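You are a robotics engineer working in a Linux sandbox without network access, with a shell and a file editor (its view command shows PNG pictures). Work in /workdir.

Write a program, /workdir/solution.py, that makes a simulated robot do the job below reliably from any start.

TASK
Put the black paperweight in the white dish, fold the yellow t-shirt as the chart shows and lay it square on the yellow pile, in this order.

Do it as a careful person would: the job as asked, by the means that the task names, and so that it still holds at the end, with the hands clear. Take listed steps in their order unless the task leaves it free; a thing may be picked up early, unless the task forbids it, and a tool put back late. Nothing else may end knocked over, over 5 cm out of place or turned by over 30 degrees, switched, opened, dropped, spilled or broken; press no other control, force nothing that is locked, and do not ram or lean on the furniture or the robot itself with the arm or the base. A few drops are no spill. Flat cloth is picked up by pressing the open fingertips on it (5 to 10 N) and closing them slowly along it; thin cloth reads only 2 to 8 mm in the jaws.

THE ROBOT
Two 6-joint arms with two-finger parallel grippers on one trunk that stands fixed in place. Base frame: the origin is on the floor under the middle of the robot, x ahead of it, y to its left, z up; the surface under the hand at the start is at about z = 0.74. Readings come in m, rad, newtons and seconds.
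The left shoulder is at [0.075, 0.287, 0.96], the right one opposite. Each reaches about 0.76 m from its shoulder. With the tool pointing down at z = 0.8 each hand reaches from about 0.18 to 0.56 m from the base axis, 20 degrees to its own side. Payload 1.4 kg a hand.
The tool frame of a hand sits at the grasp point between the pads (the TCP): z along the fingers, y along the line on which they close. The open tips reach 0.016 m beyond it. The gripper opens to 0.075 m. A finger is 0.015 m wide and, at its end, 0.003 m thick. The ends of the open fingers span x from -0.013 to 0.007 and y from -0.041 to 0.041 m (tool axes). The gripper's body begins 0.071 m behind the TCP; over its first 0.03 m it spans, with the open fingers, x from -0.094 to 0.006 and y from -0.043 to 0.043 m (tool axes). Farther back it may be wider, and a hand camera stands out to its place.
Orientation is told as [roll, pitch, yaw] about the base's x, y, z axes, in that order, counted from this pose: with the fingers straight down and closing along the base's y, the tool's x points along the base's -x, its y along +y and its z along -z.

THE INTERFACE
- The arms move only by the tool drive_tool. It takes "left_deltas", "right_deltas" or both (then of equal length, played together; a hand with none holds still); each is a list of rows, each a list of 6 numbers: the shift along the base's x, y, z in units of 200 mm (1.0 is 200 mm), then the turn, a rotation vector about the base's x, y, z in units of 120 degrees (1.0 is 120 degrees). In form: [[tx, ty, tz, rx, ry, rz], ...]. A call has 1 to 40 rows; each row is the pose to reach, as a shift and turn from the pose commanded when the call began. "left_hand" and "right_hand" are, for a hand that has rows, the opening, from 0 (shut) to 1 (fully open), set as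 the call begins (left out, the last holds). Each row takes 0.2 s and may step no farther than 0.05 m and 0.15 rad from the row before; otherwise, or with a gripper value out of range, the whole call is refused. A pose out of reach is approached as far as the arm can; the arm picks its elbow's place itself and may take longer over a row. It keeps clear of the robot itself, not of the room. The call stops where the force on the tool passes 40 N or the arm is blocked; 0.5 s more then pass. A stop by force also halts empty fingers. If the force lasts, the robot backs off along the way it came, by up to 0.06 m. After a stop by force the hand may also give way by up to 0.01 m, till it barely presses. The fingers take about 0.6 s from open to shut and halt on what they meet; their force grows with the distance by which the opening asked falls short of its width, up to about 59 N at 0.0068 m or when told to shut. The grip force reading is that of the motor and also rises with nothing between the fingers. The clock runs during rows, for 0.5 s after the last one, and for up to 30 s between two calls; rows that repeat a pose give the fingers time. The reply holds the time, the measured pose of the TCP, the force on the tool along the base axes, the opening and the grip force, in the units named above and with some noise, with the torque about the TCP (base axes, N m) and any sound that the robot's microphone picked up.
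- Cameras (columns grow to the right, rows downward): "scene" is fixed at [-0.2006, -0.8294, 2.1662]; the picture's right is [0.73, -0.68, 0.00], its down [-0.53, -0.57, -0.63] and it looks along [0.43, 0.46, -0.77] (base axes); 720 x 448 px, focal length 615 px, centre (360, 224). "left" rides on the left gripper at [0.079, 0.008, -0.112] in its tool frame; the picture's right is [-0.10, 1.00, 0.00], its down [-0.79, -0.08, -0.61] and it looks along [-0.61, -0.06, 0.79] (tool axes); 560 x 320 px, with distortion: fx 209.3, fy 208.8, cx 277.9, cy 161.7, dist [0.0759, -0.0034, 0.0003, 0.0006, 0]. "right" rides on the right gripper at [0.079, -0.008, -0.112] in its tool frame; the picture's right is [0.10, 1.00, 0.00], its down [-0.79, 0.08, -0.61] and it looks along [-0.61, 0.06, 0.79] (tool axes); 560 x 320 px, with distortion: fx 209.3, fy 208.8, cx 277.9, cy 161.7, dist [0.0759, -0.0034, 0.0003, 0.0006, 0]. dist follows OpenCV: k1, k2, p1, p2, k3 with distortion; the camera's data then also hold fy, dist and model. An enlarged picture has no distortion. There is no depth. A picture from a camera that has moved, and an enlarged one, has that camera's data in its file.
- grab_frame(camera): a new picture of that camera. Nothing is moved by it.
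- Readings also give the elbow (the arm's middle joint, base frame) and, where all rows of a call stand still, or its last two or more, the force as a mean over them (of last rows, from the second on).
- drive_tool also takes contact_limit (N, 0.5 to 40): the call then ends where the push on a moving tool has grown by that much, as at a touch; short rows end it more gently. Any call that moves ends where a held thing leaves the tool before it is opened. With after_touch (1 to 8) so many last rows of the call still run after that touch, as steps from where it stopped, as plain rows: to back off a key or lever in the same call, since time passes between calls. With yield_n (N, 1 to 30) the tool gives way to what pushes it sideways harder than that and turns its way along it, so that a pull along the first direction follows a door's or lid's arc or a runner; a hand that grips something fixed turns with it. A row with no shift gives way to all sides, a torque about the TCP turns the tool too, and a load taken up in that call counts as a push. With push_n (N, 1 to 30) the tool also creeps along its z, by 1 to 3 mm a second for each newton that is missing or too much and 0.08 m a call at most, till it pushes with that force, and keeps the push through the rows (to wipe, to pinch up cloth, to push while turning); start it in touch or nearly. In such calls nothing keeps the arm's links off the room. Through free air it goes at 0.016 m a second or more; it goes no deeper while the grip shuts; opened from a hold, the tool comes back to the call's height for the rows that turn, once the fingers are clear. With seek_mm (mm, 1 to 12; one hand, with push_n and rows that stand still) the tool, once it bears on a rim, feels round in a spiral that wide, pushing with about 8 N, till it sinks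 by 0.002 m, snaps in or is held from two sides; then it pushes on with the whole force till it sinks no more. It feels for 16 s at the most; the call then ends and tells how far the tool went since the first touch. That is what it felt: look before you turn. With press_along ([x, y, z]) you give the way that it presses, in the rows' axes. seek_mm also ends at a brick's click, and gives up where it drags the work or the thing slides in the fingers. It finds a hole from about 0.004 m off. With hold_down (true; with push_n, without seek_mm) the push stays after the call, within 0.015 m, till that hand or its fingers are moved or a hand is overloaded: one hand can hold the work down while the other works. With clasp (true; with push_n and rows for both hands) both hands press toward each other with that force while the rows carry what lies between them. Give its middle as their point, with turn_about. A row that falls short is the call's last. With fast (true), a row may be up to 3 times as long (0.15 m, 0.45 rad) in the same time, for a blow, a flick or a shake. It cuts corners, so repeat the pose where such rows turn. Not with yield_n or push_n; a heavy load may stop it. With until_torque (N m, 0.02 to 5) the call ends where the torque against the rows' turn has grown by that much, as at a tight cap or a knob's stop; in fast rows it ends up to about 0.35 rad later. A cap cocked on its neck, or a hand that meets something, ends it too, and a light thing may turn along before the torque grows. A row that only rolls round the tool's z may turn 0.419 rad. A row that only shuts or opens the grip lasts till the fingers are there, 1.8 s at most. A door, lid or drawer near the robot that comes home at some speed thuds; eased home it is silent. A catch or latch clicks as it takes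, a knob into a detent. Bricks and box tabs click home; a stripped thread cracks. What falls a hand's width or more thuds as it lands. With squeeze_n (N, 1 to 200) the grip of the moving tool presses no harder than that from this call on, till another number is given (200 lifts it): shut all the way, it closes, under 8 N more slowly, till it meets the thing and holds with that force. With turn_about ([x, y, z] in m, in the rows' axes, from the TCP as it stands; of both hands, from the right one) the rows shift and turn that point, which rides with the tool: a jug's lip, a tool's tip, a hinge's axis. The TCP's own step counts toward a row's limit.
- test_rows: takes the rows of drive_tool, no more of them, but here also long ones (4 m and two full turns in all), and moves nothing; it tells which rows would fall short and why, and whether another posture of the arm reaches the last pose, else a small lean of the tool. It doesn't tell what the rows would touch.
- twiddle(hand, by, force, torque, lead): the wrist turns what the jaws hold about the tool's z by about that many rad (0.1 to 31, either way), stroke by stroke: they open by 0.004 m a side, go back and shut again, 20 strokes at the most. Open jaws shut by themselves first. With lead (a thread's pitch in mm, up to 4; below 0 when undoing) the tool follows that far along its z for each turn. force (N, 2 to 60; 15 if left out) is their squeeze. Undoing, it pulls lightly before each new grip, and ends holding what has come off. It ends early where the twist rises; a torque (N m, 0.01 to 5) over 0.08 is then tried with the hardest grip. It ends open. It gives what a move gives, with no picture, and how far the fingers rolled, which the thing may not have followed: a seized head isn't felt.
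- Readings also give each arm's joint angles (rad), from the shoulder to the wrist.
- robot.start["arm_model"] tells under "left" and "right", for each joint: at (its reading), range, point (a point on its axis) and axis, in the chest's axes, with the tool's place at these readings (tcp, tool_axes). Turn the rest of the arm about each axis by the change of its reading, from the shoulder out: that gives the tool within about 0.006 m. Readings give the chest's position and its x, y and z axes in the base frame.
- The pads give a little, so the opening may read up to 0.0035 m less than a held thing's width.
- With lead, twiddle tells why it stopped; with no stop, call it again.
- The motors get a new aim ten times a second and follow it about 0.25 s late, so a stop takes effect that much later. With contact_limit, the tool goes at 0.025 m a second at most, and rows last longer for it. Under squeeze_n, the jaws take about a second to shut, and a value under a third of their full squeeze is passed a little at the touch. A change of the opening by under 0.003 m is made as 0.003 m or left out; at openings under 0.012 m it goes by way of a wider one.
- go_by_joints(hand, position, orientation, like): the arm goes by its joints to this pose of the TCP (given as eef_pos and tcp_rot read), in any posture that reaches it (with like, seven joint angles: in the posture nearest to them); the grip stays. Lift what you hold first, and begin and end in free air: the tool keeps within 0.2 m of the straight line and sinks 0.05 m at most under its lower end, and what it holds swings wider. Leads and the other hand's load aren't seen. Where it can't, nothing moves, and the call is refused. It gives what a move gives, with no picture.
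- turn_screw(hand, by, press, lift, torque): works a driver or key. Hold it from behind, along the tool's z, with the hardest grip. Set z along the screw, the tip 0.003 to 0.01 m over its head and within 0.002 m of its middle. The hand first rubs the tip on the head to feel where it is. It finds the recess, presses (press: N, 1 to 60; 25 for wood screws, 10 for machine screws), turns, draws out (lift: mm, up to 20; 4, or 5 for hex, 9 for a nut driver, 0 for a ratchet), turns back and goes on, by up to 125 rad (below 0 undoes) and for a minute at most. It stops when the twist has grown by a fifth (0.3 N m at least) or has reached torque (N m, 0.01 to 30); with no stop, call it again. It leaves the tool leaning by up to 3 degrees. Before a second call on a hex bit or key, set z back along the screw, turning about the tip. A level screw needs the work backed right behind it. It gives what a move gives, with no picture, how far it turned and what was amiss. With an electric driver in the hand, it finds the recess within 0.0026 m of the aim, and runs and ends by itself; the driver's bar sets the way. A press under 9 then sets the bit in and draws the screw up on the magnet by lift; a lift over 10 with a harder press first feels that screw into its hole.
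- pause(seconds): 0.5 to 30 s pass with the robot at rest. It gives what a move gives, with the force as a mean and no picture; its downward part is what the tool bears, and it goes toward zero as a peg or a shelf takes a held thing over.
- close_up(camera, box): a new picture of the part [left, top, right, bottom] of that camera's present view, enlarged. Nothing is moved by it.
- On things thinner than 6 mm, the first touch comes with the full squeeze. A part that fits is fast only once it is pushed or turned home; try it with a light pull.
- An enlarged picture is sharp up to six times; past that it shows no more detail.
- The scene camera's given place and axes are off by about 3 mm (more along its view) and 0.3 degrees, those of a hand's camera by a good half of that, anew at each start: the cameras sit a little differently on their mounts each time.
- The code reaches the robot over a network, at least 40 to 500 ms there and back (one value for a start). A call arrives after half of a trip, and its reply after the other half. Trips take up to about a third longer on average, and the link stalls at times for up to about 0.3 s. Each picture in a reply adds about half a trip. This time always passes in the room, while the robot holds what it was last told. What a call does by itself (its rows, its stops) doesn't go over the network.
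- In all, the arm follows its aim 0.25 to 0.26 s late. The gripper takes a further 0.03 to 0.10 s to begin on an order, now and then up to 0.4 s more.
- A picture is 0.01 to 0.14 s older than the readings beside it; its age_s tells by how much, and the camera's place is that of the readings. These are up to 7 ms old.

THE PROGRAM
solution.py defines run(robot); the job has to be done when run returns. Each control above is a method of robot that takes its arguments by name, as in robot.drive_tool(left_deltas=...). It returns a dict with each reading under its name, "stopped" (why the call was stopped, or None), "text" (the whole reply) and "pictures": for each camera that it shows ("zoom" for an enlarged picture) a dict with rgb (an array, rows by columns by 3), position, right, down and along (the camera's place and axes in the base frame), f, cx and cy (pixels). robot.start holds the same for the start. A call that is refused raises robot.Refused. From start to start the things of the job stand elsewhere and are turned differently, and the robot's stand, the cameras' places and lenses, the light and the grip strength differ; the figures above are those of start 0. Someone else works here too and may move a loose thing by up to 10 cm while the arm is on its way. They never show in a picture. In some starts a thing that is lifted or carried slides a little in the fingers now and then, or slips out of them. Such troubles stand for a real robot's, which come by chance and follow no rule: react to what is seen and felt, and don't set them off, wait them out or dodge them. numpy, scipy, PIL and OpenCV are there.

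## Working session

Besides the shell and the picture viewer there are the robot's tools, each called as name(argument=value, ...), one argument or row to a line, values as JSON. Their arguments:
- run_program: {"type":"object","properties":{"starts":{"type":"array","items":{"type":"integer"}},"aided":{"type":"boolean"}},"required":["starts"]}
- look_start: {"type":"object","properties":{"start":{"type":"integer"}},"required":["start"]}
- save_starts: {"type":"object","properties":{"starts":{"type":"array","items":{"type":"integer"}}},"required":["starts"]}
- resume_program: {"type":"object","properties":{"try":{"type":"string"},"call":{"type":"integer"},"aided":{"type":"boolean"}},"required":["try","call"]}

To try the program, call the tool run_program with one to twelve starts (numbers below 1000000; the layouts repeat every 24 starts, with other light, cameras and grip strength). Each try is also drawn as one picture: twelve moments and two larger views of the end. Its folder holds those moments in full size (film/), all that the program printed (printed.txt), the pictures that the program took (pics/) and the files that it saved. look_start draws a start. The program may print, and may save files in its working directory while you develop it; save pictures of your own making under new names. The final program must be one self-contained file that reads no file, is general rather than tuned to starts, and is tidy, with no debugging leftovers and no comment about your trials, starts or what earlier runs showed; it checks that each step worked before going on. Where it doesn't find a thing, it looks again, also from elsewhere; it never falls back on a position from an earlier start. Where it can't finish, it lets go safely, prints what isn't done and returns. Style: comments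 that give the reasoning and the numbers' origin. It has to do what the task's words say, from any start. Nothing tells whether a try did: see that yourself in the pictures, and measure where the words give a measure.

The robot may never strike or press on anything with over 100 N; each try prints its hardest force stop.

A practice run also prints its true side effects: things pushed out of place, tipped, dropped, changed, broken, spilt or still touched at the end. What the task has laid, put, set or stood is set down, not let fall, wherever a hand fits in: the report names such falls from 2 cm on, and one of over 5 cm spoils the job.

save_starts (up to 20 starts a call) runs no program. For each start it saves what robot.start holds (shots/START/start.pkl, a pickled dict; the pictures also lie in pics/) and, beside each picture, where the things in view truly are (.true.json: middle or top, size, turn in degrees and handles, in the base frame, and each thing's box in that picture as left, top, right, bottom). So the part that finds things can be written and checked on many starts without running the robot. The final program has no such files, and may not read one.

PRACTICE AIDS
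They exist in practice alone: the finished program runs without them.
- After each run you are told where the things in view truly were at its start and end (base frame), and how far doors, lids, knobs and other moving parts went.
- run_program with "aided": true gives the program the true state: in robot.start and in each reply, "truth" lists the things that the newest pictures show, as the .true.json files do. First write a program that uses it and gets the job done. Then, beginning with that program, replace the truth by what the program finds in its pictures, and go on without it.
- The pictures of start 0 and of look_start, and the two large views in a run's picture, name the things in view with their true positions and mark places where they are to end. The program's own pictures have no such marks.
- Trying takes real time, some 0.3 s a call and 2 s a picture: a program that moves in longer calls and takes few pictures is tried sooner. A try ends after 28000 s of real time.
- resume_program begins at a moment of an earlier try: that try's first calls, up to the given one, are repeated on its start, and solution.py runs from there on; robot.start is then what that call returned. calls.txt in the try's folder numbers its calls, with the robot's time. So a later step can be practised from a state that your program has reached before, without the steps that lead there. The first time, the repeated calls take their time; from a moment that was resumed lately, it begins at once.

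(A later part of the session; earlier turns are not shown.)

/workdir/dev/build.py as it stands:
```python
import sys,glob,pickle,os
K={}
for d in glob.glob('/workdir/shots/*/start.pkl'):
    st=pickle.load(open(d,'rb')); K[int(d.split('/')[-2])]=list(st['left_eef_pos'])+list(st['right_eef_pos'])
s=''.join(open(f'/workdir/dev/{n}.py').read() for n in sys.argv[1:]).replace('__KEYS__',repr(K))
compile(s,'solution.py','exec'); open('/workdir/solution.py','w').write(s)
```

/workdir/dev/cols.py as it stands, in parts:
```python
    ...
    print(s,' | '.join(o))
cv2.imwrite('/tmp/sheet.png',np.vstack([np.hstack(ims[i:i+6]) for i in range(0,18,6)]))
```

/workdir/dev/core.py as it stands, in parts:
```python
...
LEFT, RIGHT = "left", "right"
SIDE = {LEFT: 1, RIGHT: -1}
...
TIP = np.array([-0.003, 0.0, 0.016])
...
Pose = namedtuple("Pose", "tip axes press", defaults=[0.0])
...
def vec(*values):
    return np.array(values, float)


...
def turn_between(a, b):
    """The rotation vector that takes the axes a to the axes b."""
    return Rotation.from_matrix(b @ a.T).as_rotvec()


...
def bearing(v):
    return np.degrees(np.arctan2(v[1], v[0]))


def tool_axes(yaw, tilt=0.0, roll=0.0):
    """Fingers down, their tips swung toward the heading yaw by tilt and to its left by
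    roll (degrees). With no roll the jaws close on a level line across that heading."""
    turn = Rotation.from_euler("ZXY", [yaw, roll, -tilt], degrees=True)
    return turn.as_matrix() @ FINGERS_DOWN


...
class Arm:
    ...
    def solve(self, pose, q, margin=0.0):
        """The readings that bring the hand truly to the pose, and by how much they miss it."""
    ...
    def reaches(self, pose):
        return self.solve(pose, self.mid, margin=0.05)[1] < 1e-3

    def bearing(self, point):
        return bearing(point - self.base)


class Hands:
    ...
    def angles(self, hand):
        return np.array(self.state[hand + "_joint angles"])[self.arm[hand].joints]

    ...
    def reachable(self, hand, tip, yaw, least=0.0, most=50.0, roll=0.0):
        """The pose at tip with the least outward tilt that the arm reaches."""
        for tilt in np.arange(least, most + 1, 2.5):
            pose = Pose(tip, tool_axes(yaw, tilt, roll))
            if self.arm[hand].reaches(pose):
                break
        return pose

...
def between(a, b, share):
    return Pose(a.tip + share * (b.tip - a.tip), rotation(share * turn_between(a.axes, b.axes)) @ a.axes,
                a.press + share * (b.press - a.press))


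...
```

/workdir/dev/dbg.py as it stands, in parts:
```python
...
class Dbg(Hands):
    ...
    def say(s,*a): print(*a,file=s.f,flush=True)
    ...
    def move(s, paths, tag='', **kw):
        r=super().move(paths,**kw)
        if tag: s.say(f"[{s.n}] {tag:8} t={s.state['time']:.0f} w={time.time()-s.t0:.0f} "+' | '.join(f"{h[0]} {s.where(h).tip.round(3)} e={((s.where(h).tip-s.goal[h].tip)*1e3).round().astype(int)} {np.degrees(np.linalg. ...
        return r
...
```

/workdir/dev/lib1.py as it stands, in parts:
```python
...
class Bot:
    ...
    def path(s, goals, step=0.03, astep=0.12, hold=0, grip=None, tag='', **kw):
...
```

run_program(
  starts=[1,25,6,30,3,27,11,24],
  aided=true,
)

```text
start 1: the program ran to its end; ended at 61 s after 52 calls; force stops 0; side effects: none; picture: runs/011_start1/film.png
truly, at the start (base frame, m): black paperweight middle [0.3, -0.251, 0.794], turned -91.0 degrees; tee dish top [0.535, -0.192, 0.744], turned -72.0 degrees; yellow t-shirt middle [0.426, 0.14, 0.742], its own corners (two of the hem, then the upper outer ends) [[0.195, -0.027, 0.742], [0.195, 0.306, 0.742], [0.541, 0.392, 0.743], [0.541, -0.113, 0.743]], the middle of its top edge [0.629, 0.14, 0.742], 100% lying open; folded yellow t-shirt middle [0.318, -0.255, 0.771], turned -90.0 degrees; folded yellow t-shirt middle [0.316, -0.252, 0.75], turned -92.0 degrees; white dish middle [0.535, -0.192, 0.748], turned -72.0 degrees
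truly, at the end (base frame, m): black paperweight middle [0.3, -0.251, 0.794], turned -91.0 degrees; tee dish top [0.535, -0.192, 0.744], turned -72.0 degrees; yellow t-shirt middle [0.405, 0.202, 0.746], its own corners (two of the hem, then the upper outer ends) [[0.173, 0.18, 0.757], [0.195, 0.251, 0.742], [0.509, 0.392, 0.741], [0.524, 0.236, 0.765]], the middle of its top edge [0.609, 0.145, 0.742], 62% lying open; blank panel middle [0.46, 0.64, 0.818], turned -90.0 degrees; panel rest middle [0.46, 0.64, 0.757], turned -90.0 degrees; cup divider middle [0.339, 0.58, 0.778], turned -90.0 degrees; cup divider middle [0.299, 0.58, 0.778], turned -90.0 degrees; divider block middle [0.3, 0.58, 0.75], turned -90.0 degrees; cup divider middle [0.259, 0.58, 0.778], turned -90.0 degrees; split cup middle [0.3, 0.695, 0.764], turned -98.0 degrees; folded yellow t-shirt middle [0.318, -0.255, 0.771], turned -90.0 degrees; folded yellow t-shirt middle [0.316, -0.252, 0.75], turned -92.0 degrees; white dish middle [0.535, -0.192, 0.748], turned -72.0 degrees; stand leaflet middle [0.649, 0.9, 0.873], turned -90.0 degrees

start 25: the program ran to its end; ended at 58 s after 52 calls; force stops 0; side effects: none; picture: runs/011_start25/film.png
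truly, at the start (base frame, m): black paperweight middle [0.3, -0.251, 0.794], turned -91.0 degrees; tee dish top [0.535, -0.192, 0.744], turned -72.0 degrees; yellow t-shirt middle [0.426, 0.14, 0.742], its own corners (two of the hem, then the upper outer ends) [[0.195, -0.027, 0.742], [0.195, 0.306, 0.742], [0.541, 0.392, 0.743], [0.541, -0.113, 0.743]], the middle of its top edge [0.629, 0.14, 0.742], 100% lying open; folded yellow t-shirt middle [0.318, -0.255, 0.771], turned -90.0 degrees; folded yellow t-shirt middle [0.316, -0.252, 0.75], turned -92.0 degrees; white dish middle [0.535, -0.192, 0.748], turned -72.0 degrees
truly, at the end (base frame, m): black paperweight middle [0.3, -0.251, 0.794], turned -91.0 degrees; tee dish top [0.535, -0.192, 0.744], turned -72.0 degrees; yellow t-shirt middle [0.412, 0.186, 0.747], its own corners (two of the hem, then the upper outer ends) [[0.198, 0.096, 0.751], [0.2, 0.246, 0.75], [0.507, 0.382, 0.741], [0.527, 0.188, 0.754]], the middle of its top edge [0.613, 0.139, 0.742], 63% lying open; blank panel middle [0.46, 0.64, 0.818], turned -90.0 degrees; divider block middle [0.3, 0.58, 0.75], turned -90.0 degrees; cup divider middle [0.259, 0.58, 0.778], turned -90.0 degrees; folded yellow t-shirt middle [0.318, -0.255, 0.771], turned -90.0 degrees; folded yellow t-shirt middle [0.316, -0.252, 0.75], turned -92.0 degrees; split cup middle [0.3, 0.695, 0.764], turned -98.0 degrees; white dish middle [0.535, -0.192, 0.748], turned -72.0 degrees

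start 6: the program ran to its end; ended at 71 s after 52 calls; force stops 0; side effects: none; picture: runs/011_start6/film.png
truly, at the start (base frame, m): black paperweight middle [0.339, -0.265, 0.794], turned -93.0 degrees; tee dish top [0.595, -0.228, 0.744], turned -75.0 degrees; yellow t-shirt middle [0.451, 0.155, 0.742], its own corners (two of the hem, then the upper outer ends) [[0.226, -0.019, 0.742], [0.214, 0.313, 0.742], [0.557, 0.411, 0.743], [0.575, -0.093, 0.743]], the middle of its top edge [0.654, 0.162, 0.742], 100% lying open; folded yellow t-shirt middle [0.357, -0.269, 0.771], turned -92.0 degrees; folded yellow t-shirt middle [0.355, -0.268, 0.75], turned -94.0 degrees; white dish middle [0.595, -0.228, 0.748], turned -75.0 degrees
truly, at the end (base frame, m): black paperweight middle [0.339, -0.265, 0.794], turned -93.0 degrees; tee dish top [0.595, -0.228, 0.744], turned -75.0 degrees; yellow t-shirt middle [0.453, 0.206, 0.75], its own corners (two of the hem, then the upper outer ends) [[0.283, 0.072, 0.752], [0.236, 0.197, 0.745], [0.541, 0.404, 0.741], [0.539, 0.219, 0.769]], the middle of its top edge [0.645, 0.16, 0.745], 58% lying open; cup divider middle [0.389, 0.58, 0.778], turned -90.0 degrees; folded yellow t-shirt middle [0.357, -0.269, 0.771], turned -92.0 degrees; cup divider middle [0.349, 0.58, 0.778], turned -90.0 degrees; folded yellow t-shirt middle [0.355, -0.268, 0.75], turned -94.0 degrees; divider block middle [0.35, 0.58, 0.75], turned -90.0 degrees; cup divider middle [0.309, 0.58, 0.778], turned -90.0 degrees; white dish middle [0.595, -0.228, 0.748], turned -75.0 degrees

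start 30: the program ran to its end; ended at 54 s after 52 calls; force stops 0; side effects: none; picture: runs/011_start30/film.png
truly, at the start (base frame, m): black paperweight middle [0.339, -0.265, 0.794], turned -93.0 degrees; tee dish top [0.595, -0.228, 0.744], turned -75.0 degrees; yellow t-shirt middle [0.451, 0.155, 0.742], its own corners (two of the hem, then the upper outer ends) [[0.226, -0.019, 0.742], [0.214, 0.313, 0.742], [0.557, 0.411, 0.743], [0.575, -0.093, 0.743]], the middle of its top edge [0.654, 0.162, 0.742], 100% lying open; folded yellow t-shirt middle [0.357, -0.269, 0.771], turned -92.0 degrees; folded yellow t-shirt middle [0.355, -0.268, 0.75], turned -94.0 degrees; tote lid middle [0.495, -0.725, 0.886], turned 180.0 degrees; red paint tube middle [0.01, -0.823, 0.83], turned 83.0 degrees; storage tote middle [0.495, -0.725, 0.737], turned 180.0 degrees
truly, at the end (base frame, m): black paperweight middle [0.339, -0.265, 0.794], turned -93.0 degrees; tee dish top [0.595, -0.228, 0.744], turned -75.0 degrees; yellow t-shirt middle [0.449, 0.156, 0.745], its own corners (two of the hem, then the upper outer ends) [[0.238, -0.011, 0.742], [0.214, 0.303, 0.742], [0.56, 0.394, 0.742], [0.582, -0.015, 0.741]], the middle of its top edge [0.645, 0.14, 0.742], 90% lying open; folded yellow t-shirt middle [0.355, -0.268, 0.75], turned -94.0 degrees; folded yellow t-shirt middle [0.357, -0.269, 0.771], turned -92.0 degrees; white dish middle [0.595, -0.228, 0.748], turned -75.0 degrees; blank panel middle [0.51, 0.64, 0.818], turned -90.0 degrees; divider block middle [0.35, 0.58, 0.75], turned -90.0 degrees; panel rest middle [0.51, 0.64, 0.757], turned -90.0 degrees

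start 3: the program ran to its end; ended at 67 s after 52 calls; force stops 0; side effects: none; picture: runs/011_start3/film.png
truly, at the start (base frame, m): black paperweight middle [0.343, -0.277, 0.794], turned -95.0 degrees; tee dish top [0.623, -0.18, 0.744], turned -86.0 degrees; yellow t-shirt middle [0.441, 0.171, 0.742], its own corners (two of the hem, then the upper outer ends) [[0.206, 0.01, 0.742], [0.214, 0.342, 0.742], [0.562, 0.42, 0.743], [0.55, -0.084, 0.743]], the middle of its top edge [0.644, 0.166, 0.742], 100% lying open; folded yellow t-shirt middle [0.36, -0.282, 0.771], turned -94.0 degrees; folded yellow t-shirt middle [0.359, -0.282, 0.75], turned -96.0 degrees; white dish middle [0.623, -0.18, 0.748], turned -86.0 degrees; folding chart middle [0.8, -0.22, 0.873], turned -90.0 degrees
truly, at the end (base frame, m): black paperweight middle [0.343, -0.277, 0.794], turned -95.0 degrees; tee dish top [0.623, -0.18, 0.744], turned -86.0 degrees; yellow t-shirt middle [0.428, 0.2, 0.746], its own corners (two of the hem, then the upper outer ends) [[0.216, 0.038, 0.757], [0.209, 0.313, 0.742], [0.556, 0.406, 0.742], [0.527, 0.18, 0.769]], the middle of its top edge [0.632, 0.168, 0.752], 69% lying open; folded yellow t-shirt middle [0.36, -0.282, 0.771], turned -94.0 degrees; folded yellow t-shirt middle [0.359, -0.282, 0.75], turned -96.0 degrees; white dish middle [0.623, -0.18, 0.748], turned -86.0 degrees; blank panel middle [0.51, 0.64, 0.818], turned -90.0 degrees; divider block middle [0.35, 0.58, 0.75], turned -90.0 degrees; cup divider middle [0.309, 0.58, 0.778], turned -90.0 degrees

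start 27: the program ran to its end; ended at 63 s after 52 calls; force stops 0; side effects: none; picture: runs/011_start27/film.png
truly, at the start (base frame, m): black paperweight middle [0.343, -0.277, 0.794], turned -95.0 degrees; tee dish top [0.623, -0.18, 0.744], turned -86.0 degrees; yellow t-shirt middle [0.441, 0.171, 0.742], its own corners (two of the hem, then the upper outer ends) [[0.206, 0.01, 0.742], [0.214, 0.342, 0.742], [0.562, 0.42, 0.743], [0.55, -0.084, 0.743]], the middle of its top edge [0.644, 0.166, 0.742], 100% lying open; folded yellow t-shirt middle [0.36, -0.282, 0.771], turned -94.0 degrees; folded yellow t-shirt middle [0.359, -0.282, 0.75], turned -96.0 degrees; tote lid middle [0.495, -0.725, 0.886], turned 180.0 degrees; storage tote middle [0.495, -0.725, 0.737], turned 180.0 degrees
truly, at the end (base frame, m): black paperweight middle [0.343, -0.277, 0.794], turned -95.0 degrees; tee dish top [0.623, -0.18, 0.744], turned -86.0 degrees; yellow t-shirt middle [0.408, 0.189, 0.748], its own corners (two of the hem, then the upper outer ends) [[0.305, 0.002, 0.742], [0.194, 0.17, 0.743], [0.444, 0.388, 0.743], [0.442, 0.169, 0.755]], the middle of its top edge [0.612, 0.188, 0.742], 59% lying open; folded yellow t-shirt middle [0.36, -0.282, 0.771], turned -94.0 degrees; folded yellow t-shirt middle [0.359, -0.282, 0.75], turned -96.0 degrees; cup divider middle [0.389, 0.58, 0.778], turned -90.0 degrees; cup divider middle [0.349, 0.58, 0.778], turned -90.0 degrees; white dish middle [0.623, -0.18, 0.748], turned -86.0 degrees; blank panel middle [0.51, 0.64, 0.818], turned -90.0 degrees; divider block middle [0.35, 0.58, 0.75], turned -90.0 degrees; cup divider middle [0.309, 0.58, 0.778], turned -90.0 degrees; panel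 rest middle [0.51, 0.64, 0.757], turned -90.0 degrees

start 11: the program ran to its end; ended at 74 s after 52 calls; force stops 0; side effects: none; picture: runs/011_start11/film.png
truly, at the start (base frame, m): black paperweight middle [0.298, -0.295, 0.794], turned -91.0 degrees; tee dish top [0.537, -0.248, 0.744], turned -86.0 degrees; yellow t-shirt middle [0.426, 0.14, 0.742], its own corners (two of the hem, then the upper outer ends) [[0.195, -0.027, 0.742], [0.195, 0.306, 0.742], [0.541, 0.392, 0.743], [0.541, -0.113, 0.743]], the middle of its top edge [0.629, 0.14, 0.742], 100% lying open; folded yellow t-shirt middle [0.316, -0.298, 0.771], turned -90.0 degrees; folded yellow t-shirt middle [0.314, -0.296, 0.75], turned -92.0 degrees; white dish middle [0.537, -0.248, 0.748], turned -86.0 degrees; folding chart middle [0.744, -0.171, 0.873], turned -90.0 degrees
truly, at the end (base frame, m): black paperweight middle [0.298, -0.295, 0.794], turned -91.0 degrees; tee dish top [0.537, -0.248, 0.744], turned -86.0 degrees; yellow t-shirt middle [0.406, 0.116, 0.744], its own corners (two of the hem, then the upper outer ends) [[0.191, -0.05, 0.744], [0.203, 0.207, 0.742], [0.479, 0.365, 0.742], [0.528, -0.105, 0.741]], the middle of its top edge [0.608, 0.133, 0.742], 96% lying open; blank panel middle [0.46, 0.64, 0.818], turned -90.0 degrees; divider block middle [0.3, 0.58, 0.75], turned -90.0 degrees; folded yellow t-shirt middle [0.316, -0.298, 0.771], turned -90.0 degrees; folded yellow t-shirt middle [0.314, -0.296, 0.75], turned -92.0 degrees

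start 24: the program ran to its end; ended at 66 s after 52 calls; force stops 0; side effects: none; picture: runs/011_start24/film.png
truly, at the start (base frame, m): black paperweight middle [0.394, -0.251, 0.794], turned -94.0 degrees; tee dish top [0.63, -0.291, 0.744], turned -110.0 degrees; yellow t-shirt middle [0.498, 0.137, 0.742], its own corners (two of the hem, then the upper outer ends) [[0.277, -0.042, 0.742], [0.257, 0.29, 0.742], [0.598, 0.396, 0.743], [0.627, -0.108, 0.743]], the middle of its top edge [0.701, 0.149, 0.742], 100% lying open; folded yellow t-shirt middle [0.411, -0.255, 0.771], turned -92.0 degrees; folded yellow t-shirt middle [0.41, -0.254, 0.75], turned -95.0 degrees; white dish middle [0.63, -0.291, 0.748], turned -110.0 degrees
truly, at the end (base frame, m): black paperweight middle [0.394, -0.251, 0.794], turned -94.0 degrees; tee dish top [0.63, -0.291, 0.744], turned -110.0 degrees; yellow t-shirt middle [0.488, 0.187, 0.747], its own corners (two of the hem, then the upper outer ends) [[0.377, -0.011, 0.743], [0.273, 0.219, 0.747], [0.57, 0.401, 0.741], [0.569, 0.171, 0.759]], the middle of its top edge [0.692, 0.164, 0.742], 69% lying open; cup divider middle [0.439, 0.58, 0.778], turned -90.0 degrees; blank panel middle [0.56, 0.64, 0.818], turned -90.0 degrees; cup divider middle [0.399, 0.58, 0.778], turned -90.0 degrees; divider block middle [0.4, 0.58, 0.75], turned -90.0 degrees; panel rest middle [0.56, 0.64, 0.757], turned -90.0 degrees; cup divider middle [0.359, 0.58, 0.778], turned -90.0 degrees; split cup middle [0.4, 0.695, 0.764], turned -98.0 degrees; folded yellow t-shirt middle [0.41, -0.254, 0.75], turned -95.0 degrees; folded yellow t-shirt middle [0.411, -0.255, 0.771], turned -92.0 degrees
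```

```bash
cd /workdir; cut -c1-220 runs/011_start1/log.txt; for s in 25 6 30 3 27 11 24; do echo == $s; grep -E 'pinch|!!' runs/011_start$s/log.txt | cut -c1-200; done
cat > dev/grid.py <<'E'
import sys,glob,cv2,numpy as np,os
# usage: grid.py run 'pattern' height [starts...]  : one row per start
run,pat,H=sys.argv[1],sys.argv[2].split(','),int(sys.argv[3]); W=1700
ds=[f'/workdir/runs/{run}_start{s}' for s in sys.argv[4:]] or sorted(glob.glob(f'/workdir/runs/{run}_*'))
ims=[]
for d in ds:
    for f in sorted(sum((glob.glob(d+'/'+p) for p in pat),[])):
        im=cv2.imread(f); s=H/im.shape[0]; im=cv2.resize(im,None,fx=s,fy=s,interpolation=cv2.INTER_AREA)[:H]
        t=d.split('start')[-1]+':'+os.path.basename(f)[:-4]
        cv2.putText(im,t,(3,14),0,0.5,(255,255,255),3);cv2.putText(im,t,(3,14),0,0.5,(0,0,200),1); ims.append(im)
rows=[];cur=[]
for im in ims:
    if sum(i.shape[1] for i in cur)+im.shape[1]>W: rows.append(cur);cur=[]
    cur.append(im)
rows.append(cur); w=max(sum(i.shape[1] for i in r) for r in rows); out=np.zeros((H*len(rows),w,3),np.uint8)
for k,r in enumerate(rows):
    x=0
    for im in r: out[k*H:k*H+im.shape[0],x:x+im.shape[1]]=im; x+=im.shape[1]
cv2.imwrite('/tmp/sheet.png',out); print(out.shape,len(ims))
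E
python3 dev/grid.py 011 '03*_top.png' 270
```

```text
[1] v1       t=4 w=6 l [0.381 0.241 0.938] e=[ 1  1 -2] 0d F=[0 0 2] o=74.9 | r [ 0.36  -0.141  0.939] e=[ 0 -1 -1] 0d F=[-2 -2 -2] o=74.9
shirt [-3.3  3.1 -1. ] [314, 189]
[4] v        t=7 w=10 l [0.467 0.327 0.869] e=[ 2  0 -1] 0d F=[-4  0  0] o=74.9 | r [ 0.461 -0.051  0.87 ] e=[3 1 0] 1d F=[-4 -3 -2] o=74.9
shirt [-3.5  0.5  0.1] [314, 189, 256, 289]
[7] v        t=11 w=16 l [0.308 0.29  0.9  ] e=[-3  0  0] 0d F=[ 2 -1  1] o=74.9 | r [ 0.312 -0.01   0.898] e=[ 0  0 -2] 1d F=[3 4 1] o=74.9
shirt [-0.6  0.   0.4] [313, 189, 256, 289, 210, 278]
[10] v        t=15 w=21 l [0.28  0.301 0.826] e=[-3  1 -4] 1d F=[1 1 0] o=74.9 | r [ 0.285 -0.022  0.827] e=[-1 -2 -3] 1d F=[ 2  3 -1] o=74.9
shirt [-2.6  0.2  0.3] [314, 189, 257, 289, 209, 278, 226, 231]
cal {'left': [0.01201, -0.00281, -0.01764, 0.08384, 0.01813, 0.01279, 0.00141, 0.00443, -0.00132, -0.00258, 0.00065, 0.00149], 'right': [-0.00045, 0.00346, -0.00069, 0.03232, 0.00027, -0.03679, 0.00236, -0.0076, -0.00121
[13] ready    t=21 w=28 l [0.495 0.141 0.857] e=[ 0  1 -3] 0d F=[-5  2  0] o=74.9 | r [ 0.269 -0.061  0.838] e=[-1 -1 -2] 1d F=[2 2 0] o=74.9
   !![14] left hand out of reach, approached as far as the arm can: row 7 (row 7: the arm would meet the other arm; short by 0.028 m and 0.052 rad)
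[14] above    t=23 w=31 l [ 0.523 -0.077  0.809] e=[ 0 28 18] 3d F=[-3  3  0] o=30.7 | r [ 0.213 -0.023  0.788] e=[ 3 -4 -3] 1d F=[-1 -4  0] o=30.7
[15] low      t=24 w=33 l [ 0.518 -0.072  0.758] e=[-6 33  5] 4d F=[-4  5  0] o=30.7 | r [ 0.209 -0.022  0.753] e=[-1 -3  0] 1d F=[0 0 1] o=30.7
   !![18] right hand out of reach, approached as far as the arm can: row 5 (row 5: the arm would meet the robot's body; short by 0.003 m and 0.0 rad)
[18] press    t=26 w=60 l [ 0.517 -0.074  0.744] e=[-7 31  3] 4d F=[-3  3 10] o=30.4 | r [ 0.211 -0.021  0.743] e=[ 1 -1  2] 1d F=[ 1  0 10] o=30.7
[19] pinch    t=28 w=84 l [ 0.516 -0.076  0.745] e=[-7 29  4] 4d F=[0 1 8] o=3.6 | r [ 0.21  -0.017  0.742] e=[0 2 1] 1d F=[ 1  1 11] o=2.0
[22] half     t=32 w=135 l [0.521 0.077 0.883] e=[-2 28 14] 3d F=[-6  4  0] o=3.3 | r [0.211 0.047 0.804] e=[ 1 -3  0] 1d F=[-1 -3 -1] o=2.0
[26] over     t=34 w=187 l [0.517 0.232 0.758] e=[-6 28  9] 4d F=[-1  0  2] o=3.3 | r [0.211 0.119 0.754] e=[1 0 5] 1d F=[-2 -6  2] o=2.0
[27] open     t=36 w=208 l [0.521 0.231 0.757] e=[-2 27  8] 3d F=[-2  0  1] o=25.1 | r [0.213 0.119 0.755] e=[3 1 6] 1d F=[1 1 0] o=25.1
[28] up       t=37 w=223 l [0.528 0.229 0.819] e=[ 5 25 10] 2d F=[0 0 0] o=25.1 | r [0.212 0.124 0.811] e=[2 5 2] 1d F=[0 1 0] o=25.1
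[30] away     t=41 w=239 l [0.492 0.284 0.915] e=[-3 24  5] 3d F=[ 0 -2 -1] o=74.6 | r [ 0.293 -0.009  0.911] e=[-2  1  1] 1d F=[2 3 0] o=74.9
{'name': 'yellow t-shirt', 'centre': [0.423, 0.193, 0.746], 'corners': [[0.203, 0.071, 0.752], [0.621, 0.108, 0.751], [0.538, 0.383, 0.742], [0.192, 0.289, 0.742]], 'top_z': 0.769, 'own_corners': [[0.191, 0.157, 0.756], 
[33] ready    t=46 w=247 l [0.491 0.409 0.871] e=[-4 29 11] 3d F=[0 0 0] o=74.6 | r [0.278 0.19  0.865] e=[-2  1  5] 0d F=[-2 -5 -1] o=74.9
   !![34] right hand out of reach, approached as far as the arm can: row 4 (row 4: the arm would meet the robot's body; short by 0.034 m and 0.017 rad)
[34] above    t=48 w=251 l [0.514 0.407 0.787] e=[-9 23 -4] 5d F=[ 1  0 -1] o=29.7 | r [0.238 0.275 0.806] e=[ 10 -22  15] 3d F=[-1 -5 -1] o=30.0
[35] low      t=49 w=252 l [0.518 0.409 0.762] e=[-5 24  9] 4d F=[0 0 2] o=29.7 | r [0.237 0.275 0.776] e=[  9 -22  23] 3d F=[0 1 1] o=30.0
[38] press    t=51 w=267 l [0.511 0.407 0.738] e=[-13  23  -3] 5d F=[3 1 7] o=29.7 | r [0.234 0.268 0.75 ] e=[  6 -29   9] 4d F=[0 0 8] o=30.0
[39] pinch    t=53 w=289 l [0.513 0.403 0.738] e=[-10  19  -3] 5d F=[ 1 -1  6] o=0.0 | r [0.235 0.268 0.75 ] e=[  7 -30   9] 4d F=[-1 -2  6] o=3.3
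   !![42] right hand out of reach, approached as far as the arm can: row 8 (row 8: the arm would meet the other arm; short by 0.008 m and 0.0 rad)
[42] half     t=55 w=325 l [0.523 0.346 0.834] e=[  0 116 -35] 15d F=[ 1  0 -2] o=0.0 | r [0.239 0.26  0.8  ] e=[11 31 -4] 4d F=[ 2  6 -1] o=3.3
   !![46] left hand out of reach, approached as far as the arm can: row 1 (row 1: the arm would meet the other arm; short by 0.026 m and 0.052 rad)
[46] over     t=57 w=342 l [0.521 0.346 0.834] e=[ -2 271  85] 37d F=[ 0  0 -2] o=0.0 | r [0.236 0.242 0.794] e=[ 8 80 45] 2d F=[3 6 0] o=3.3
[47] open     t=58 w=353 l [0.521 0.346 0.834] e=[ -2 271  85] 37d F=[2 0 0] o=25.1 | r [0.238 0.244 0.795] e=[10 83 46] 3d F=[2 7 0] o=25.1
   !![48] right hand out of reach, approached as far as the arm can: row 1 (row 1: the arm would meet the other arm; short by 0.003 m and 0.0 rad)
[48] up       t=58 w=356 l [0.528 0.347 0.86 ] e=[  5 272  51] 37d F=[ 1  2 -1] o=25.1 | r [0.238 0.246 0.803] e=[10 84 -6] 3d F=[-1  0 -1] o=25.1
   !![50] left hand out of reach, approached as far as the arm can: row 6 (row 6: joint 4 at its end (1 is at the shoulder); short by 0.013 m and 0.052 rad)
[50] away     t=60 w=360 l [0.532 0.508 0.959] e=[ 37 249  49] 51d F=[-6 -3 -3] o=74.9 | r [0.302 0.102 0.895] e=[  7 112 -15] 7d F=[ 1  1 -2] o=74.9
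{'name': 'yellow t-shirt', 'centre': [0.405, 0.202, 0.746], 'corners': [[0.179, 0.093, 0.752], [0.609, 0.122, 0.752], [0.509, 0.392, 0.741], [0.186, 0.259, 0.745]], 'top_z': 0.769, 'own_corners': [[0.173, 0.18, 0.757], [
== 25
   !![14] stopped in row 7 (left hand): the arm was blocked (arm near the other arm); the commanded pose is now the measured one
   !![15] left hand out of reach, approached as far as the arm can: row 5 (row 5: the arm would meet the other arm; short by 0.016 m and 0.035 rad)
[19] pinch    t=26 w=72 l [ 0.511 -0.072  0.745] e=[-15  28   4] 5d F=[-2  2  4] o=2.2 | r [ 0.214 -0.015  0.744] e=[ 4 -1  3] 1d F=[ 1 -1 11] o=1.3
   !![34] right hand out of reach, approached as far as the arm can: row 4 (row 4: the arm would meet the robot's body; short by 0.024 m and 0.017 rad)
[39] pinch    t=50 w=257 l [0.505 0.391 0.743] e=[-22  12   2] 5d F=[-1  0  1] o=0.0 | r [0.238 0.276 0.753] e=[ 10 -21  12] 2d F=[1 1 9] o=1.6
   !![42] right hand out of reach, approached as far as the arm can: row 9 (row 9: the arm would meet the other arm; short by 0.003 m and 0.0 rad)
   !![46] left hand out of reach, approached as far as the arm can: row 1 (row 1: the arm would meet the other arm; short by 0.024 m and 0.052 rad)
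   !![48] right hand out of reach, approached as far as the arm can: row 1 (row 1: the arm would meet the other arm; short by 0.004 m and 0.0 rad)
   !![50] left hand out of reach, approached as far as the arm can: row 6 (row 6: joint 4 at its end (1 is at the shoulder); short by 0.022 m and 0.087 rad)
== 6
   !![14] left hand out of reach, approached as far as the arm can: row 6 (row 6: the arm would meet the other arm; short by 0.005 m and 0.017 rad)
[19] pinch    t=31 w=78 l [ 0.538 -0.053  0.745] e=[-15  39   4] 6d F=[-3  1  9] o=8.1 | r [ 0.244 -0.021  0.743] e=[ 4 -4  2] 2d F=[0 2 8] o=0.0
   !![33] left hand out of reach, approached as far as the arm can: row 8 (row 8: joint 4 at its end (1 is at the shoulder); short by 0.007 m and 0.087 rad)
[39] pinch    t=58 w=295 l [0.513 0.367 0.761] e=[-24 -41  20] 59d F=[1 0 1] o=8.1 | r [0.261 0.167 0.748] e=[  31 -138    7] 15d F=[1 1 6] o=6.2
   !![42] left hand out of reach, approached as far as the arm can: row 10 (row 10: the arm would meet the other arm; short by 0.004 m and 0.0 rad)
   !![46] left hand out of reach, approached as far as the arm can: row 1 (row 1: the arm would meet the other arm; short by 0.022 m and 0.052 rad)
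   !![48] left hand out of reach, approached as far as the arm can: row 1 (row 1: the arm would meet the other arm; short by 0.021 m and 0.017 rad)
   !![48] right hand out of reach, approached as far as the arm can: row 1 (row 1: the arm would meet the other arm; short by 0.025 m and 0.0 rad)
   !![50] left hand out of reach, approached as far as the arm can: row 13 (row 13: joint 4 at its end (1 is at the shoulder); short by 0.016 m and 0.07 rad)
== 30
   !![14] left hand out of reach, approached as far as the arm can: row 6 (row 6: the arm would meet the other arm; short by 0.008 m and 0.017 rad)
[19] pinch    t=27 w=64 l [ 0.543 -0.046  0.747] e=[-13  40   6] 6d F=[-2  1  9] o=3.1 | r [ 0.245 -0.017  0.742] e=[ 4 -6  1] 3d F=[0 0 8] o=0.0
   !![22] stopped in row 11 (left hand): the arm was blocked (arm near the other arm); the commanded pose is now the measured one
   !![26] right hand out of reach, approached as far as the arm can: row 1 (row 1: the arm would meet the other arm; short by 0.01 m and 0.07 rad)
   !![28] left hand out of reach, approached as far as the arm can: row 1 (row 1: the arm would meet the other arm; short by 0.009 m and 0.0 rad)
   !![28] right hand out of reach, approached as far as the arm can: row 1 (row 1: the arm would meet the other arm; short by 0.021 m and 0.017 rad)
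   !![30] right hand out of reach, approached as far as the arm can: row 3 (row 3: joint 4 at its end (1 is at the shoulder); short by 0.003 m and 0.017 rad)
   !![33] left hand out of reach, approached as far as the arm can: row 1 (row 1: the arm would meet the other arm; short by 0.007 m and 0.052 rad)
   !![35] right hand out of reach, approached as far as the arm can: row 2 (row 2: the arm would meet the robot's body; short by 0.018 m and 0.017 rad)
   !![38] right hand out of reach, approached as far as the arm can: row 1 (row 1: the arm would meet the robot's body; short by 0.006 m and 0.0 rad)
[39] pinch    t=45 w=248 l [0.572 0.061 0.775] e=[  33 -342   34] 59d F=[-3  2  1] o=1.7 | r [0.216 0.117 0.745] e=[ -13 -188    4] 76d F=[ 1 -1  7] o=1.7
   !![42] right hand out of reach, approached as far as the arm can: row 1 (row 1: the arm would meet the other arm; short by 0.005 m and 0.017 rad)
   !![46] left hand out of reach, approached as far as the arm can: row 1 (row 1: the arm would meet the other arm; short by 0.025 m and 0.052 rad)
   !![48] right hand out of reach, approached as far as the arm can: row 1 (row 1: the arm would meet the other arm; short by 0.013 m and 0.0 rad)
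   !![50] right hand out of reach, approached as far as the arm can: row 12 (row 12: joint 4 at its end (1 is at the shoulder); short by 0.015 m and 0.035 rad)
== 3
   !![14] left hand out of reach, approached as far as the arm can: row 5 (row 5: the arm would meet the other arm; short by 0.015 m and 0.017 rad)
[19] pinch    t=29 w=69 l [ 0.502 -0.003  0.746] e=[-1 54  5] 5d F=[ 2 -1  7] o=3.1 | r [0.231 0.01  0.742] e=[10 -7  1] 3d F=[0 1 8] o=1.7
   !![30] left hand out of reach, approached as far as the arm can: row 16 (row 16: joint 4 at its end (1 is at the shoulder); short by 0.009 m and 0.035 rad)
   !![33] left hand out of reach, approached as far as the arm can: row 4 (row 4: joint 4 at its end (1 is at the shoulder); short by 0.004 m and 0.035 rad)
[39] pinch    t=54 w=269 l [0.499 0.335 0.776] e=[-15 -60  35] 70d F=[1 1 2] o=0.0 | r [0.255 0.142 0.749] e=[  23 -191    8] 24d F=[-2 -2  7] o=1.9
   !![46] left hand out of reach, approached as far as the arm can: row 8 (row 8: the arm would meet the other arm; short by 0.012 m and 0.017 rad)
   !![48] right hand out of reach, approached as far as the arm can: row 1 (row 1: the arm would meet the other arm; short by 0.004 m and 0.0 rad)
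   !![50] left hand out of reach, approached as far as the arm can: row 7 (row 7: joint 6 at its end (1 is at the shoulder); short by 0.02 m and 0.105 rad)
   !![50] right hand out of reach, approached as far as the arm can: row 7 (row 7: joint 4 at its end (1 is at the shoulder); short by 0.01 m and 0.017 rad)
== 27
   !![14] left hand out of reach, approached as far as the arm can: row 6 (row 6: the arm would meet the other arm; short by 0.033 m and 0.052 rad)
[19] pinch    t=26 w=81 l [ 0.502 -0.021  0.743] e=[-5 31  2] 4d F=[-2  1 10] o=2.0 | r [0.219 0.023 0.742] e=[-2  0  1] 0d F=[-1 -2 11] o=0.0
   !![33] left hand out of reach, approached as far as the arm can: row 13 (row 13: joint 4 at its end (1 is at the shoulder); short by 0.008 m and 0.087 rad)
[39] pinch    t=51 w=263 l [0.494 0.37  0.748] e=[-23 -20   7] 36d F=[0 0 2] o=0.0 | r [0.243 0.26  0.748] e=[ 11 -73   7] 10d F=[-2 -5 11] o=1.7
   !![48] right hand out of reach, approached as far as the arm can: row 1 (row 1: the arm would meet the other arm; short by 0.004 m and 0.0 rad)
== 11
   !![14] left hand out of reach, approached as far as the arm can: row 7 (row 7: the arm would meet the other arm; short by 0.04 m and 0.052 rad)
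[19] pinch    t=32 w=83 l [ 0.493 -0.068  0.748] e=[ 3 24  7] 2d F=[0 1 4] o=3.8 | r [ 0.209 -0.023  0.742] e=[-1  2  1] 1d F=[-1  0 10] o=2.9
   !![22] stopped in row 8 (left hand): the arm was blocked (arm near the other arm); the commanded pose is now the measured one
   !![26] right hand out of reach, approached as far as the arm can: row 1 (row 1: the arm would meet the other arm; short by 0.01 m and 0.07 rad)
   !![28] left hand out of reach, approached as far as the arm can: row 2 (row 2: the arm can't take that pose from this posture; short by 0.011 m and 0.0 rad)
   !![28] stopped in row 2 (left hand): the arm was blocked (arm near the other arm); the commanded pose is now the measured one
   !![34] right hand out of reach, approached as far as the arm can: row 4 (row 4: the arm would meet the robot's body; short by 0.026 m and 0.035 rad)
[39] pinch    t=61 w=279 l [0.487 0.372 0.74 ] e=[-3  1 -1] 1d F=[ 0  0 12] o=0.0 | r [0.236 0.272 0.748] e=[  8 -25   7] 3d F=[-2 -5  8] o=3.2
   !![46] left hand out of reach, approached as far as the arm can: row 1 (row 1: the arm would meet the other arm; short by 0.021 m and 0.052 rad)
   !![48] right hand out of reach, approached as far as the arm can: row 1 (row 1: the arm would meet the other arm; short by 0.027 m and 0.0 rad)
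   !![50] left hand out of reach, approached as far as the arm can: row 4 (row 4: joint 4 at its end (1 is at the shoulder); short by 0.007 m and 0.035 rad)
== 24
   !![14] left hand out of reach, approached as far as the arm can: row 7 (row 7: the arm would meet the other arm; short by 0.03 m and 0.052 rad)
[19] pinch    t=28 w=75 l [ 0.569 -0.063  0.746] e=[-7 25  5] 3d F=[-3  3  9] o=2.0 | r [ 0.289 -0.034  0.741] e=[-3  2  0] 1d F=[ 1 -1 11] o=0.0
   !![30] left hand out of reach, approached as far as the arm can: row 9 (row 9: joint 4 at its end (1 is at the shoulder); short by 0.006 m and 0.035 rad)
   !![33] left hand out of reach, approached as far as the arm can: row 18 (row 18: joint 4 at its end (1 is at the shoulder); short by 0.003 m and 0.035 rad)
[39] pinch    t=57 w=336 l [0.54  0.377 0.741] e=[-10   8   0] 9d F=[-1  0  6] o=0.0 | r [0.285 0.268 0.75 ] e=[ 13 -15   9] 1d F=[-1 -2 11] o=1.4
   !![42] left hand out of reach, approached as far as the arm can: row 10 (row 10: the arm would meet the other arm; short by 0.006 m and 0.017 rad)
   !![46] left hand out of reach, approached as far as the arm can: row 1 (row 1: the arm would meet the other arm; short by 0.021 m and 0.052 rad)
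   !![48] right hand out of reach, approached as far as the arm can: row 1 (row 1: the arm would meet the other arm; short by 0.019 m and 0.0 rad)
   !![50] left hand out of reach, approached as far as the arm can: row 5 (row 5: joint 4 at its end (1 is at the shoulder); short by 0.006 m and 0.035 rad)
(810, 1650, 3) 8
```

View /tmp/sheet.png

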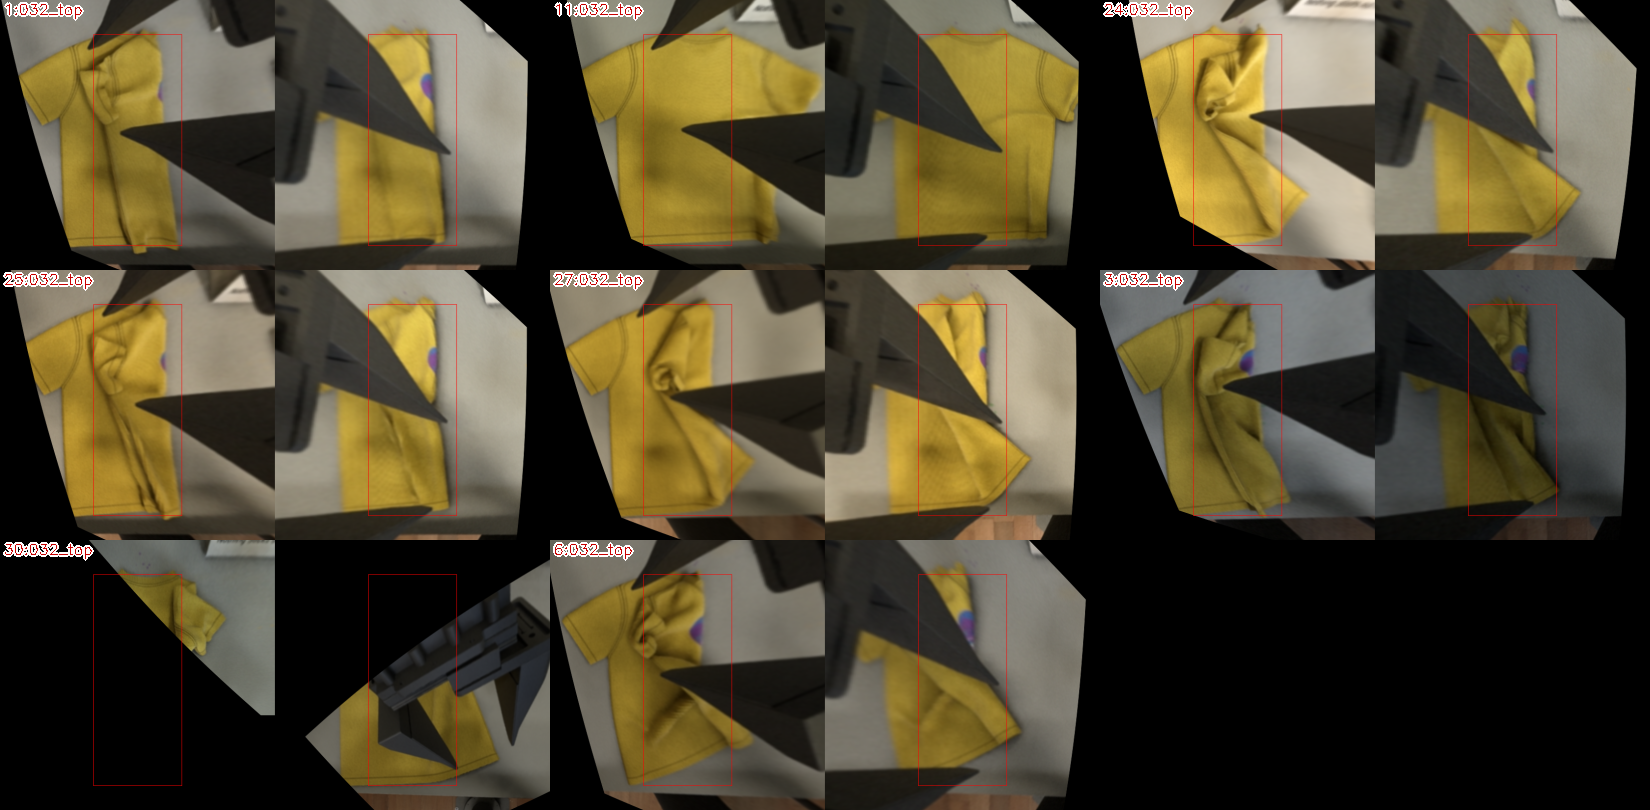

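```bash
cd /workdir; cat > dev/e8.py <<'E'

def run(robot):
    b=Dbg(robot); rng=np.random.default_rng(b.start); out=[]
    b.move({LEFT:b.reachable(LEFT,vec(0.33,0.25,0.9),0),RIGHT:b.reachable(RIGHT,vec(0.33,-0.25,0.9),0)},rest=2,tag='v1')
    def rand(h,c=None):
        while True:
            p=vec(rng.uniform(0.19,0.62),rng.uniform(-0.15,0.35)*SIDE[h],rng.uniform(0.745,0.9)) if c is None else c+rng.normal(size=3)*[0.2,0.15,0.03]
            if p[0]<0.19 or p[2]<0.745: continue
            P=Pose(p,tool_axes(b.arm[h].bearing(p)+rng.uniform(-90,90),rng.uniform(-20,50),rng.uniform(-10,10)))
            if b.arm[h].reaches(P): return P
    t0=time.time()
    for k in range(260):
        if time.time()-t0>420: break
        g={LEFT:rand(LEFT)}; g[RIGHT]=rand(RIGHT,g[LEFT].tip if k%2 else None)
        if k%5==0: g[rng.choice([LEFT,RIGHT])]=None
        args={}; rec={}
        for h in SIDE:
            if g[h] is None: rec[h]=[b.angles(h).tolist()]*40; continue
            tcp,tool=b.command[h]; rows=[]; q=b.angles(h); rec[h]=[]
            for i in range(40):
                P=between(b.goal[h],g[h],(i+1)/40); q,_=b.arm[h].solve(P,q); rec[h].append(q.round(4).tolist())
                rows.append(np.r_[(P.tip-P.axes@TIP-tcp)/0.2,turn_between(tool,P.axes)/np.radians(120)].tolist())
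            args[h+'_deltas']=rows
        try: r=robot.test_rows(**args)
        except Exception as e: b.say('ref',e); continue
        out.append(dict(q=rec,text=r['text']))
        if k<6: b.say(r['text'][:1500])
    json.dump(dict(data=out,model=robot.start['arm_model']),open('col.json','w')); print(len(out))
E
python3 dev/build.py core dbg e8
```

```text
(no output)
```

run_program(
  starts=[1,6,3,11],
  aided=true,
)

```text
start 1: the program ran to its end; ended at 46 s after 261 calls; force stops 0; side effects: none; picture: runs/012_start1/film.png
truly, at the start (base frame, m): black paperweight middle [0.3, -0.251, 0.794], turned -91.0 degrees; tee dish top [0.535, -0.192, 0.744], turned -72.0 degrees; yellow t-shirt middle [0.426, 0.14, 0.742], its own corners (two of the hem, then the upper outer ends) [[0.195, -0.027, 0.742], [0.195, 0.306, 0.742], [0.541, 0.392, 0.743], [0.541, -0.113, 0.743]], the middle of its top edge [0.629, 0.14, 0.742], 100% lying open; folded yellow t-shirt middle [0.318, -0.255, 0.771], turned -90.0 degrees; folded yellow t-shirt middle [0.316, -0.252, 0.75], turned -92.0 degrees; white dish middle [0.535, -0.192, 0.748], turned -72.0 degrees
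truly, at the end (base frame, m): black paperweight middle [0.3, -0.251, 0.794], turned -91.0 degrees; tee dish top [0.535, -0.192, 0.744], turned -72.0 degrees; yellow t-shirt middle [0.426, 0.14, 0.742], its own corners (two of the hem, then the upper outer ends) [[0.195, -0.027, 0.742], [0.195, 0.306, 0.742], [0.541, 0.392, 0.743], [0.541, -0.113, 0.743]], the middle of its top edge [0.629, 0.14, 0.742], 100% lying open; folded yellow t-shirt middle [0.318, -0.255, 0.771], turned -90.0 degrees; folded yellow t-shirt middle [0.316, -0.252, 0.75], turned -92.0 degrees; white dish middle [0.535, -0.192, 0.748], turned -72.0 degrees; cup divider middle [0.339, 0.58, 0.778], turned -90.0 degrees; cup divider middle [0.299, 0.58, 0.778], turned -90.0 degrees; cup divider middle [0.259, 0.58, 0.778], turned -90.0 degrees; divider block middle [0.3, 0.58, 0.75], turned -90.0 degrees; folding chart middle [0.723, -0.218, 0.873], turned -89.0 degrees; blank panel middle [0.46, 0.64, 0.818], turned -90.0 degrees; panel rest middle [0.46, 0.64, 0.757], turned -90.0 degrees
260

start 6: the program ran to its end; ended at 91 s after 261 calls; force stops 0; side effects: none; picture: runs/012_start6/film.png
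truly, at the start (base frame, m): black paperweight middle [0.339, -0.265, 0.794], turned -93.0 degrees; tee dish top [0.595, -0.228, 0.744], turned -75.0 degrees; yellow t-shirt middle [0.451, 0.155, 0.742], its own corners (two of the hem, then the upper outer ends) [[0.226, -0.019, 0.742], [0.214, 0.313, 0.742], [0.557, 0.411, 0.743], [0.575, -0.093, 0.743]], the middle of its top edge [0.654, 0.162, 0.742], 100% lying open; folded yellow t-shirt middle [0.357, -0.269, 0.771], turned -92.0 degrees; folded yellow t-shirt middle [0.355, -0.268, 0.75], turned -94.0 degrees; white dish middle [0.595, -0.228, 0.748], turned -75.0 degrees
truly, at the end (base frame, m): black paperweight middle [0.339, -0.265, 0.794], turned -93.0 degrees; tee dish top [0.595, -0.228, 0.744], turned -75.0 degrees; yellow t-shirt middle [0.451, 0.155, 0.742], its own corners (two of the hem, then the upper outer ends) [[0.226, -0.019, 0.742], [0.214, 0.313, 0.742], [0.557, 0.411, 0.743], [0.575, -0.093, 0.743]], the middle of its top edge [0.654, 0.162, 0.742], 100% lying open; folded yellow t-shirt middle [0.357, -0.269, 0.771], turned -92.0 degrees; folded yellow t-shirt middle [0.355, -0.268, 0.75], turned -94.0 degrees; white dish middle [0.595, -0.228, 0.748], turned -75.0 degrees; blank panel middle [0.51, 0.64, 0.818], turned -90.0 degrees
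260

start 3: the program ran to its end; ended at 83 s after 261 calls; force stops 0; side effects: none; picture: runs/012_start3/film.png
truly, at the start (base frame, m): black paperweight middle [0.343, -0.277, 0.794], turned -95.0 degrees; tee dish top [0.623, -0.18, 0.744], turned -86.0 degrees; yellow t-shirt middle [0.441, 0.171, 0.742], its own corners (two of the hem, then the upper outer ends) [[0.206, 0.01, 0.742], [0.214, 0.342, 0.742], [0.562, 0.42, 0.743], [0.55, -0.084, 0.743]], the middle of its top edge [0.644, 0.166, 0.742], 100% lying open; folded yellow t-shirt middle [0.36, -0.282, 0.771], turned -94.0 degrees; folded yellow t-shirt middle [0.359, -0.282, 0.75], turned -96.0 degrees; white dish middle [0.623, -0.18, 0.748], turned -86.0 degrees; folding chart middle [0.8, -0.22, 0.873], turned -90.0 degrees
truly, at the end (base frame, m): black paperweight middle [0.343, -0.277, 0.794], turned -95.0 degrees; tee dish top [0.623, -0.18, 0.744], turned -86.0 degrees; yellow t-shirt middle [0.441, 0.171, 0.742], its own corners (two of the hem, then the upper outer ends) [[0.206, 0.01, 0.742], [0.214, 0.342, 0.742], [0.562, 0.42, 0.743], [0.55, -0.084, 0.743]], the middle of its top edge [0.644, 0.166, 0.742], 100% lying open; folded yellow t-shirt middle [0.36, -0.282, 0.771], turned -94.0 degrees; folded yellow t-shirt middle [0.359, -0.282, 0.75], turned -96.0 degrees; white dish middle [0.623, -0.18, 0.748], turned -86.0 degrees; blank panel middle [0.51, 0.64, 0.818], turned -90.0 degrees
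260

start 11: the program ran to its end; ended at 120 s after 261 calls; force stops 0; side effects: none; picture: runs/012_start11/film.png
truly, at the start (base frame, m): black paperweight middle [0.298, -0.295, 0.794], turned -91.0 degrees; tee dish top [0.537, -0.248, 0.744], turned -86.0 degrees; yellow t-shirt middle [0.426, 0.14, 0.742], its own corners (two of the hem, then the upper outer ends) [[0.195, -0.027, 0.742], [0.195, 0.306, 0.742], [0.541, 0.392, 0.743], [0.541, -0.113, 0.743]], the middle of its top edge [0.629, 0.14, 0.742], 100% lying open; folded yellow t-shirt middle [0.316, -0.298, 0.771], turned -90.0 degrees; folded yellow t-shirt middle [0.314, -0.296, 0.75], turned -92.0 degrees; white dish middle [0.537, -0.248, 0.748], turned -86.0 degrees; folding chart middle [0.744, -0.171, 0.873], turned -90.0 degrees
truly, at the end (base frame, m): black paperweight middle [0.298, -0.295, 0.794], turned -91.0 degrees; tee dish top [0.537, -0.248, 0.744], turned -86.0 degrees; yellow t-shirt middle [0.426, 0.14, 0.742], its own corners (two of the hem, then the upper outer ends) [[0.195, -0.027, 0.742], [0.195, 0.306, 0.742], [0.541, 0.392, 0.743], [0.541, -0.113, 0.743]], the middle of its top edge [0.629, 0.14, 0.742], 100% lying open; folded yellow t-shirt middle [0.316, -0.298, 0.771], turned -90.0 degrees; folded yellow t-shirt middle [0.314, -0.296, 0.75], turned -92.0 degrees; white dish middle [0.537, -0.248, 0.748], turned -86.0 degrees; blank panel middle [0.46, 0.64, 0.818], turned -90.0 degrees; folding chart middle [0.744, -0.171, 0.873], turned -90.0 degrees
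260
```

```bash
cd /workdir; cut -c1-600 runs/012_start1/log.txt | head -20
```

```text
[1] v1       t=2 w=3 l [0.329 0.253 0.898] e=[-1  3 -2] 1d F=[0 0 2] o=74.9 | r [ 0.329 -0.25   0.898] e=[-1  0 -2] 1d F=[-1  1  1] o=74.9
every row is in reach
every row is in reach
every row is in reach
every row is in reach
every row is in reach
every row is in reach
```

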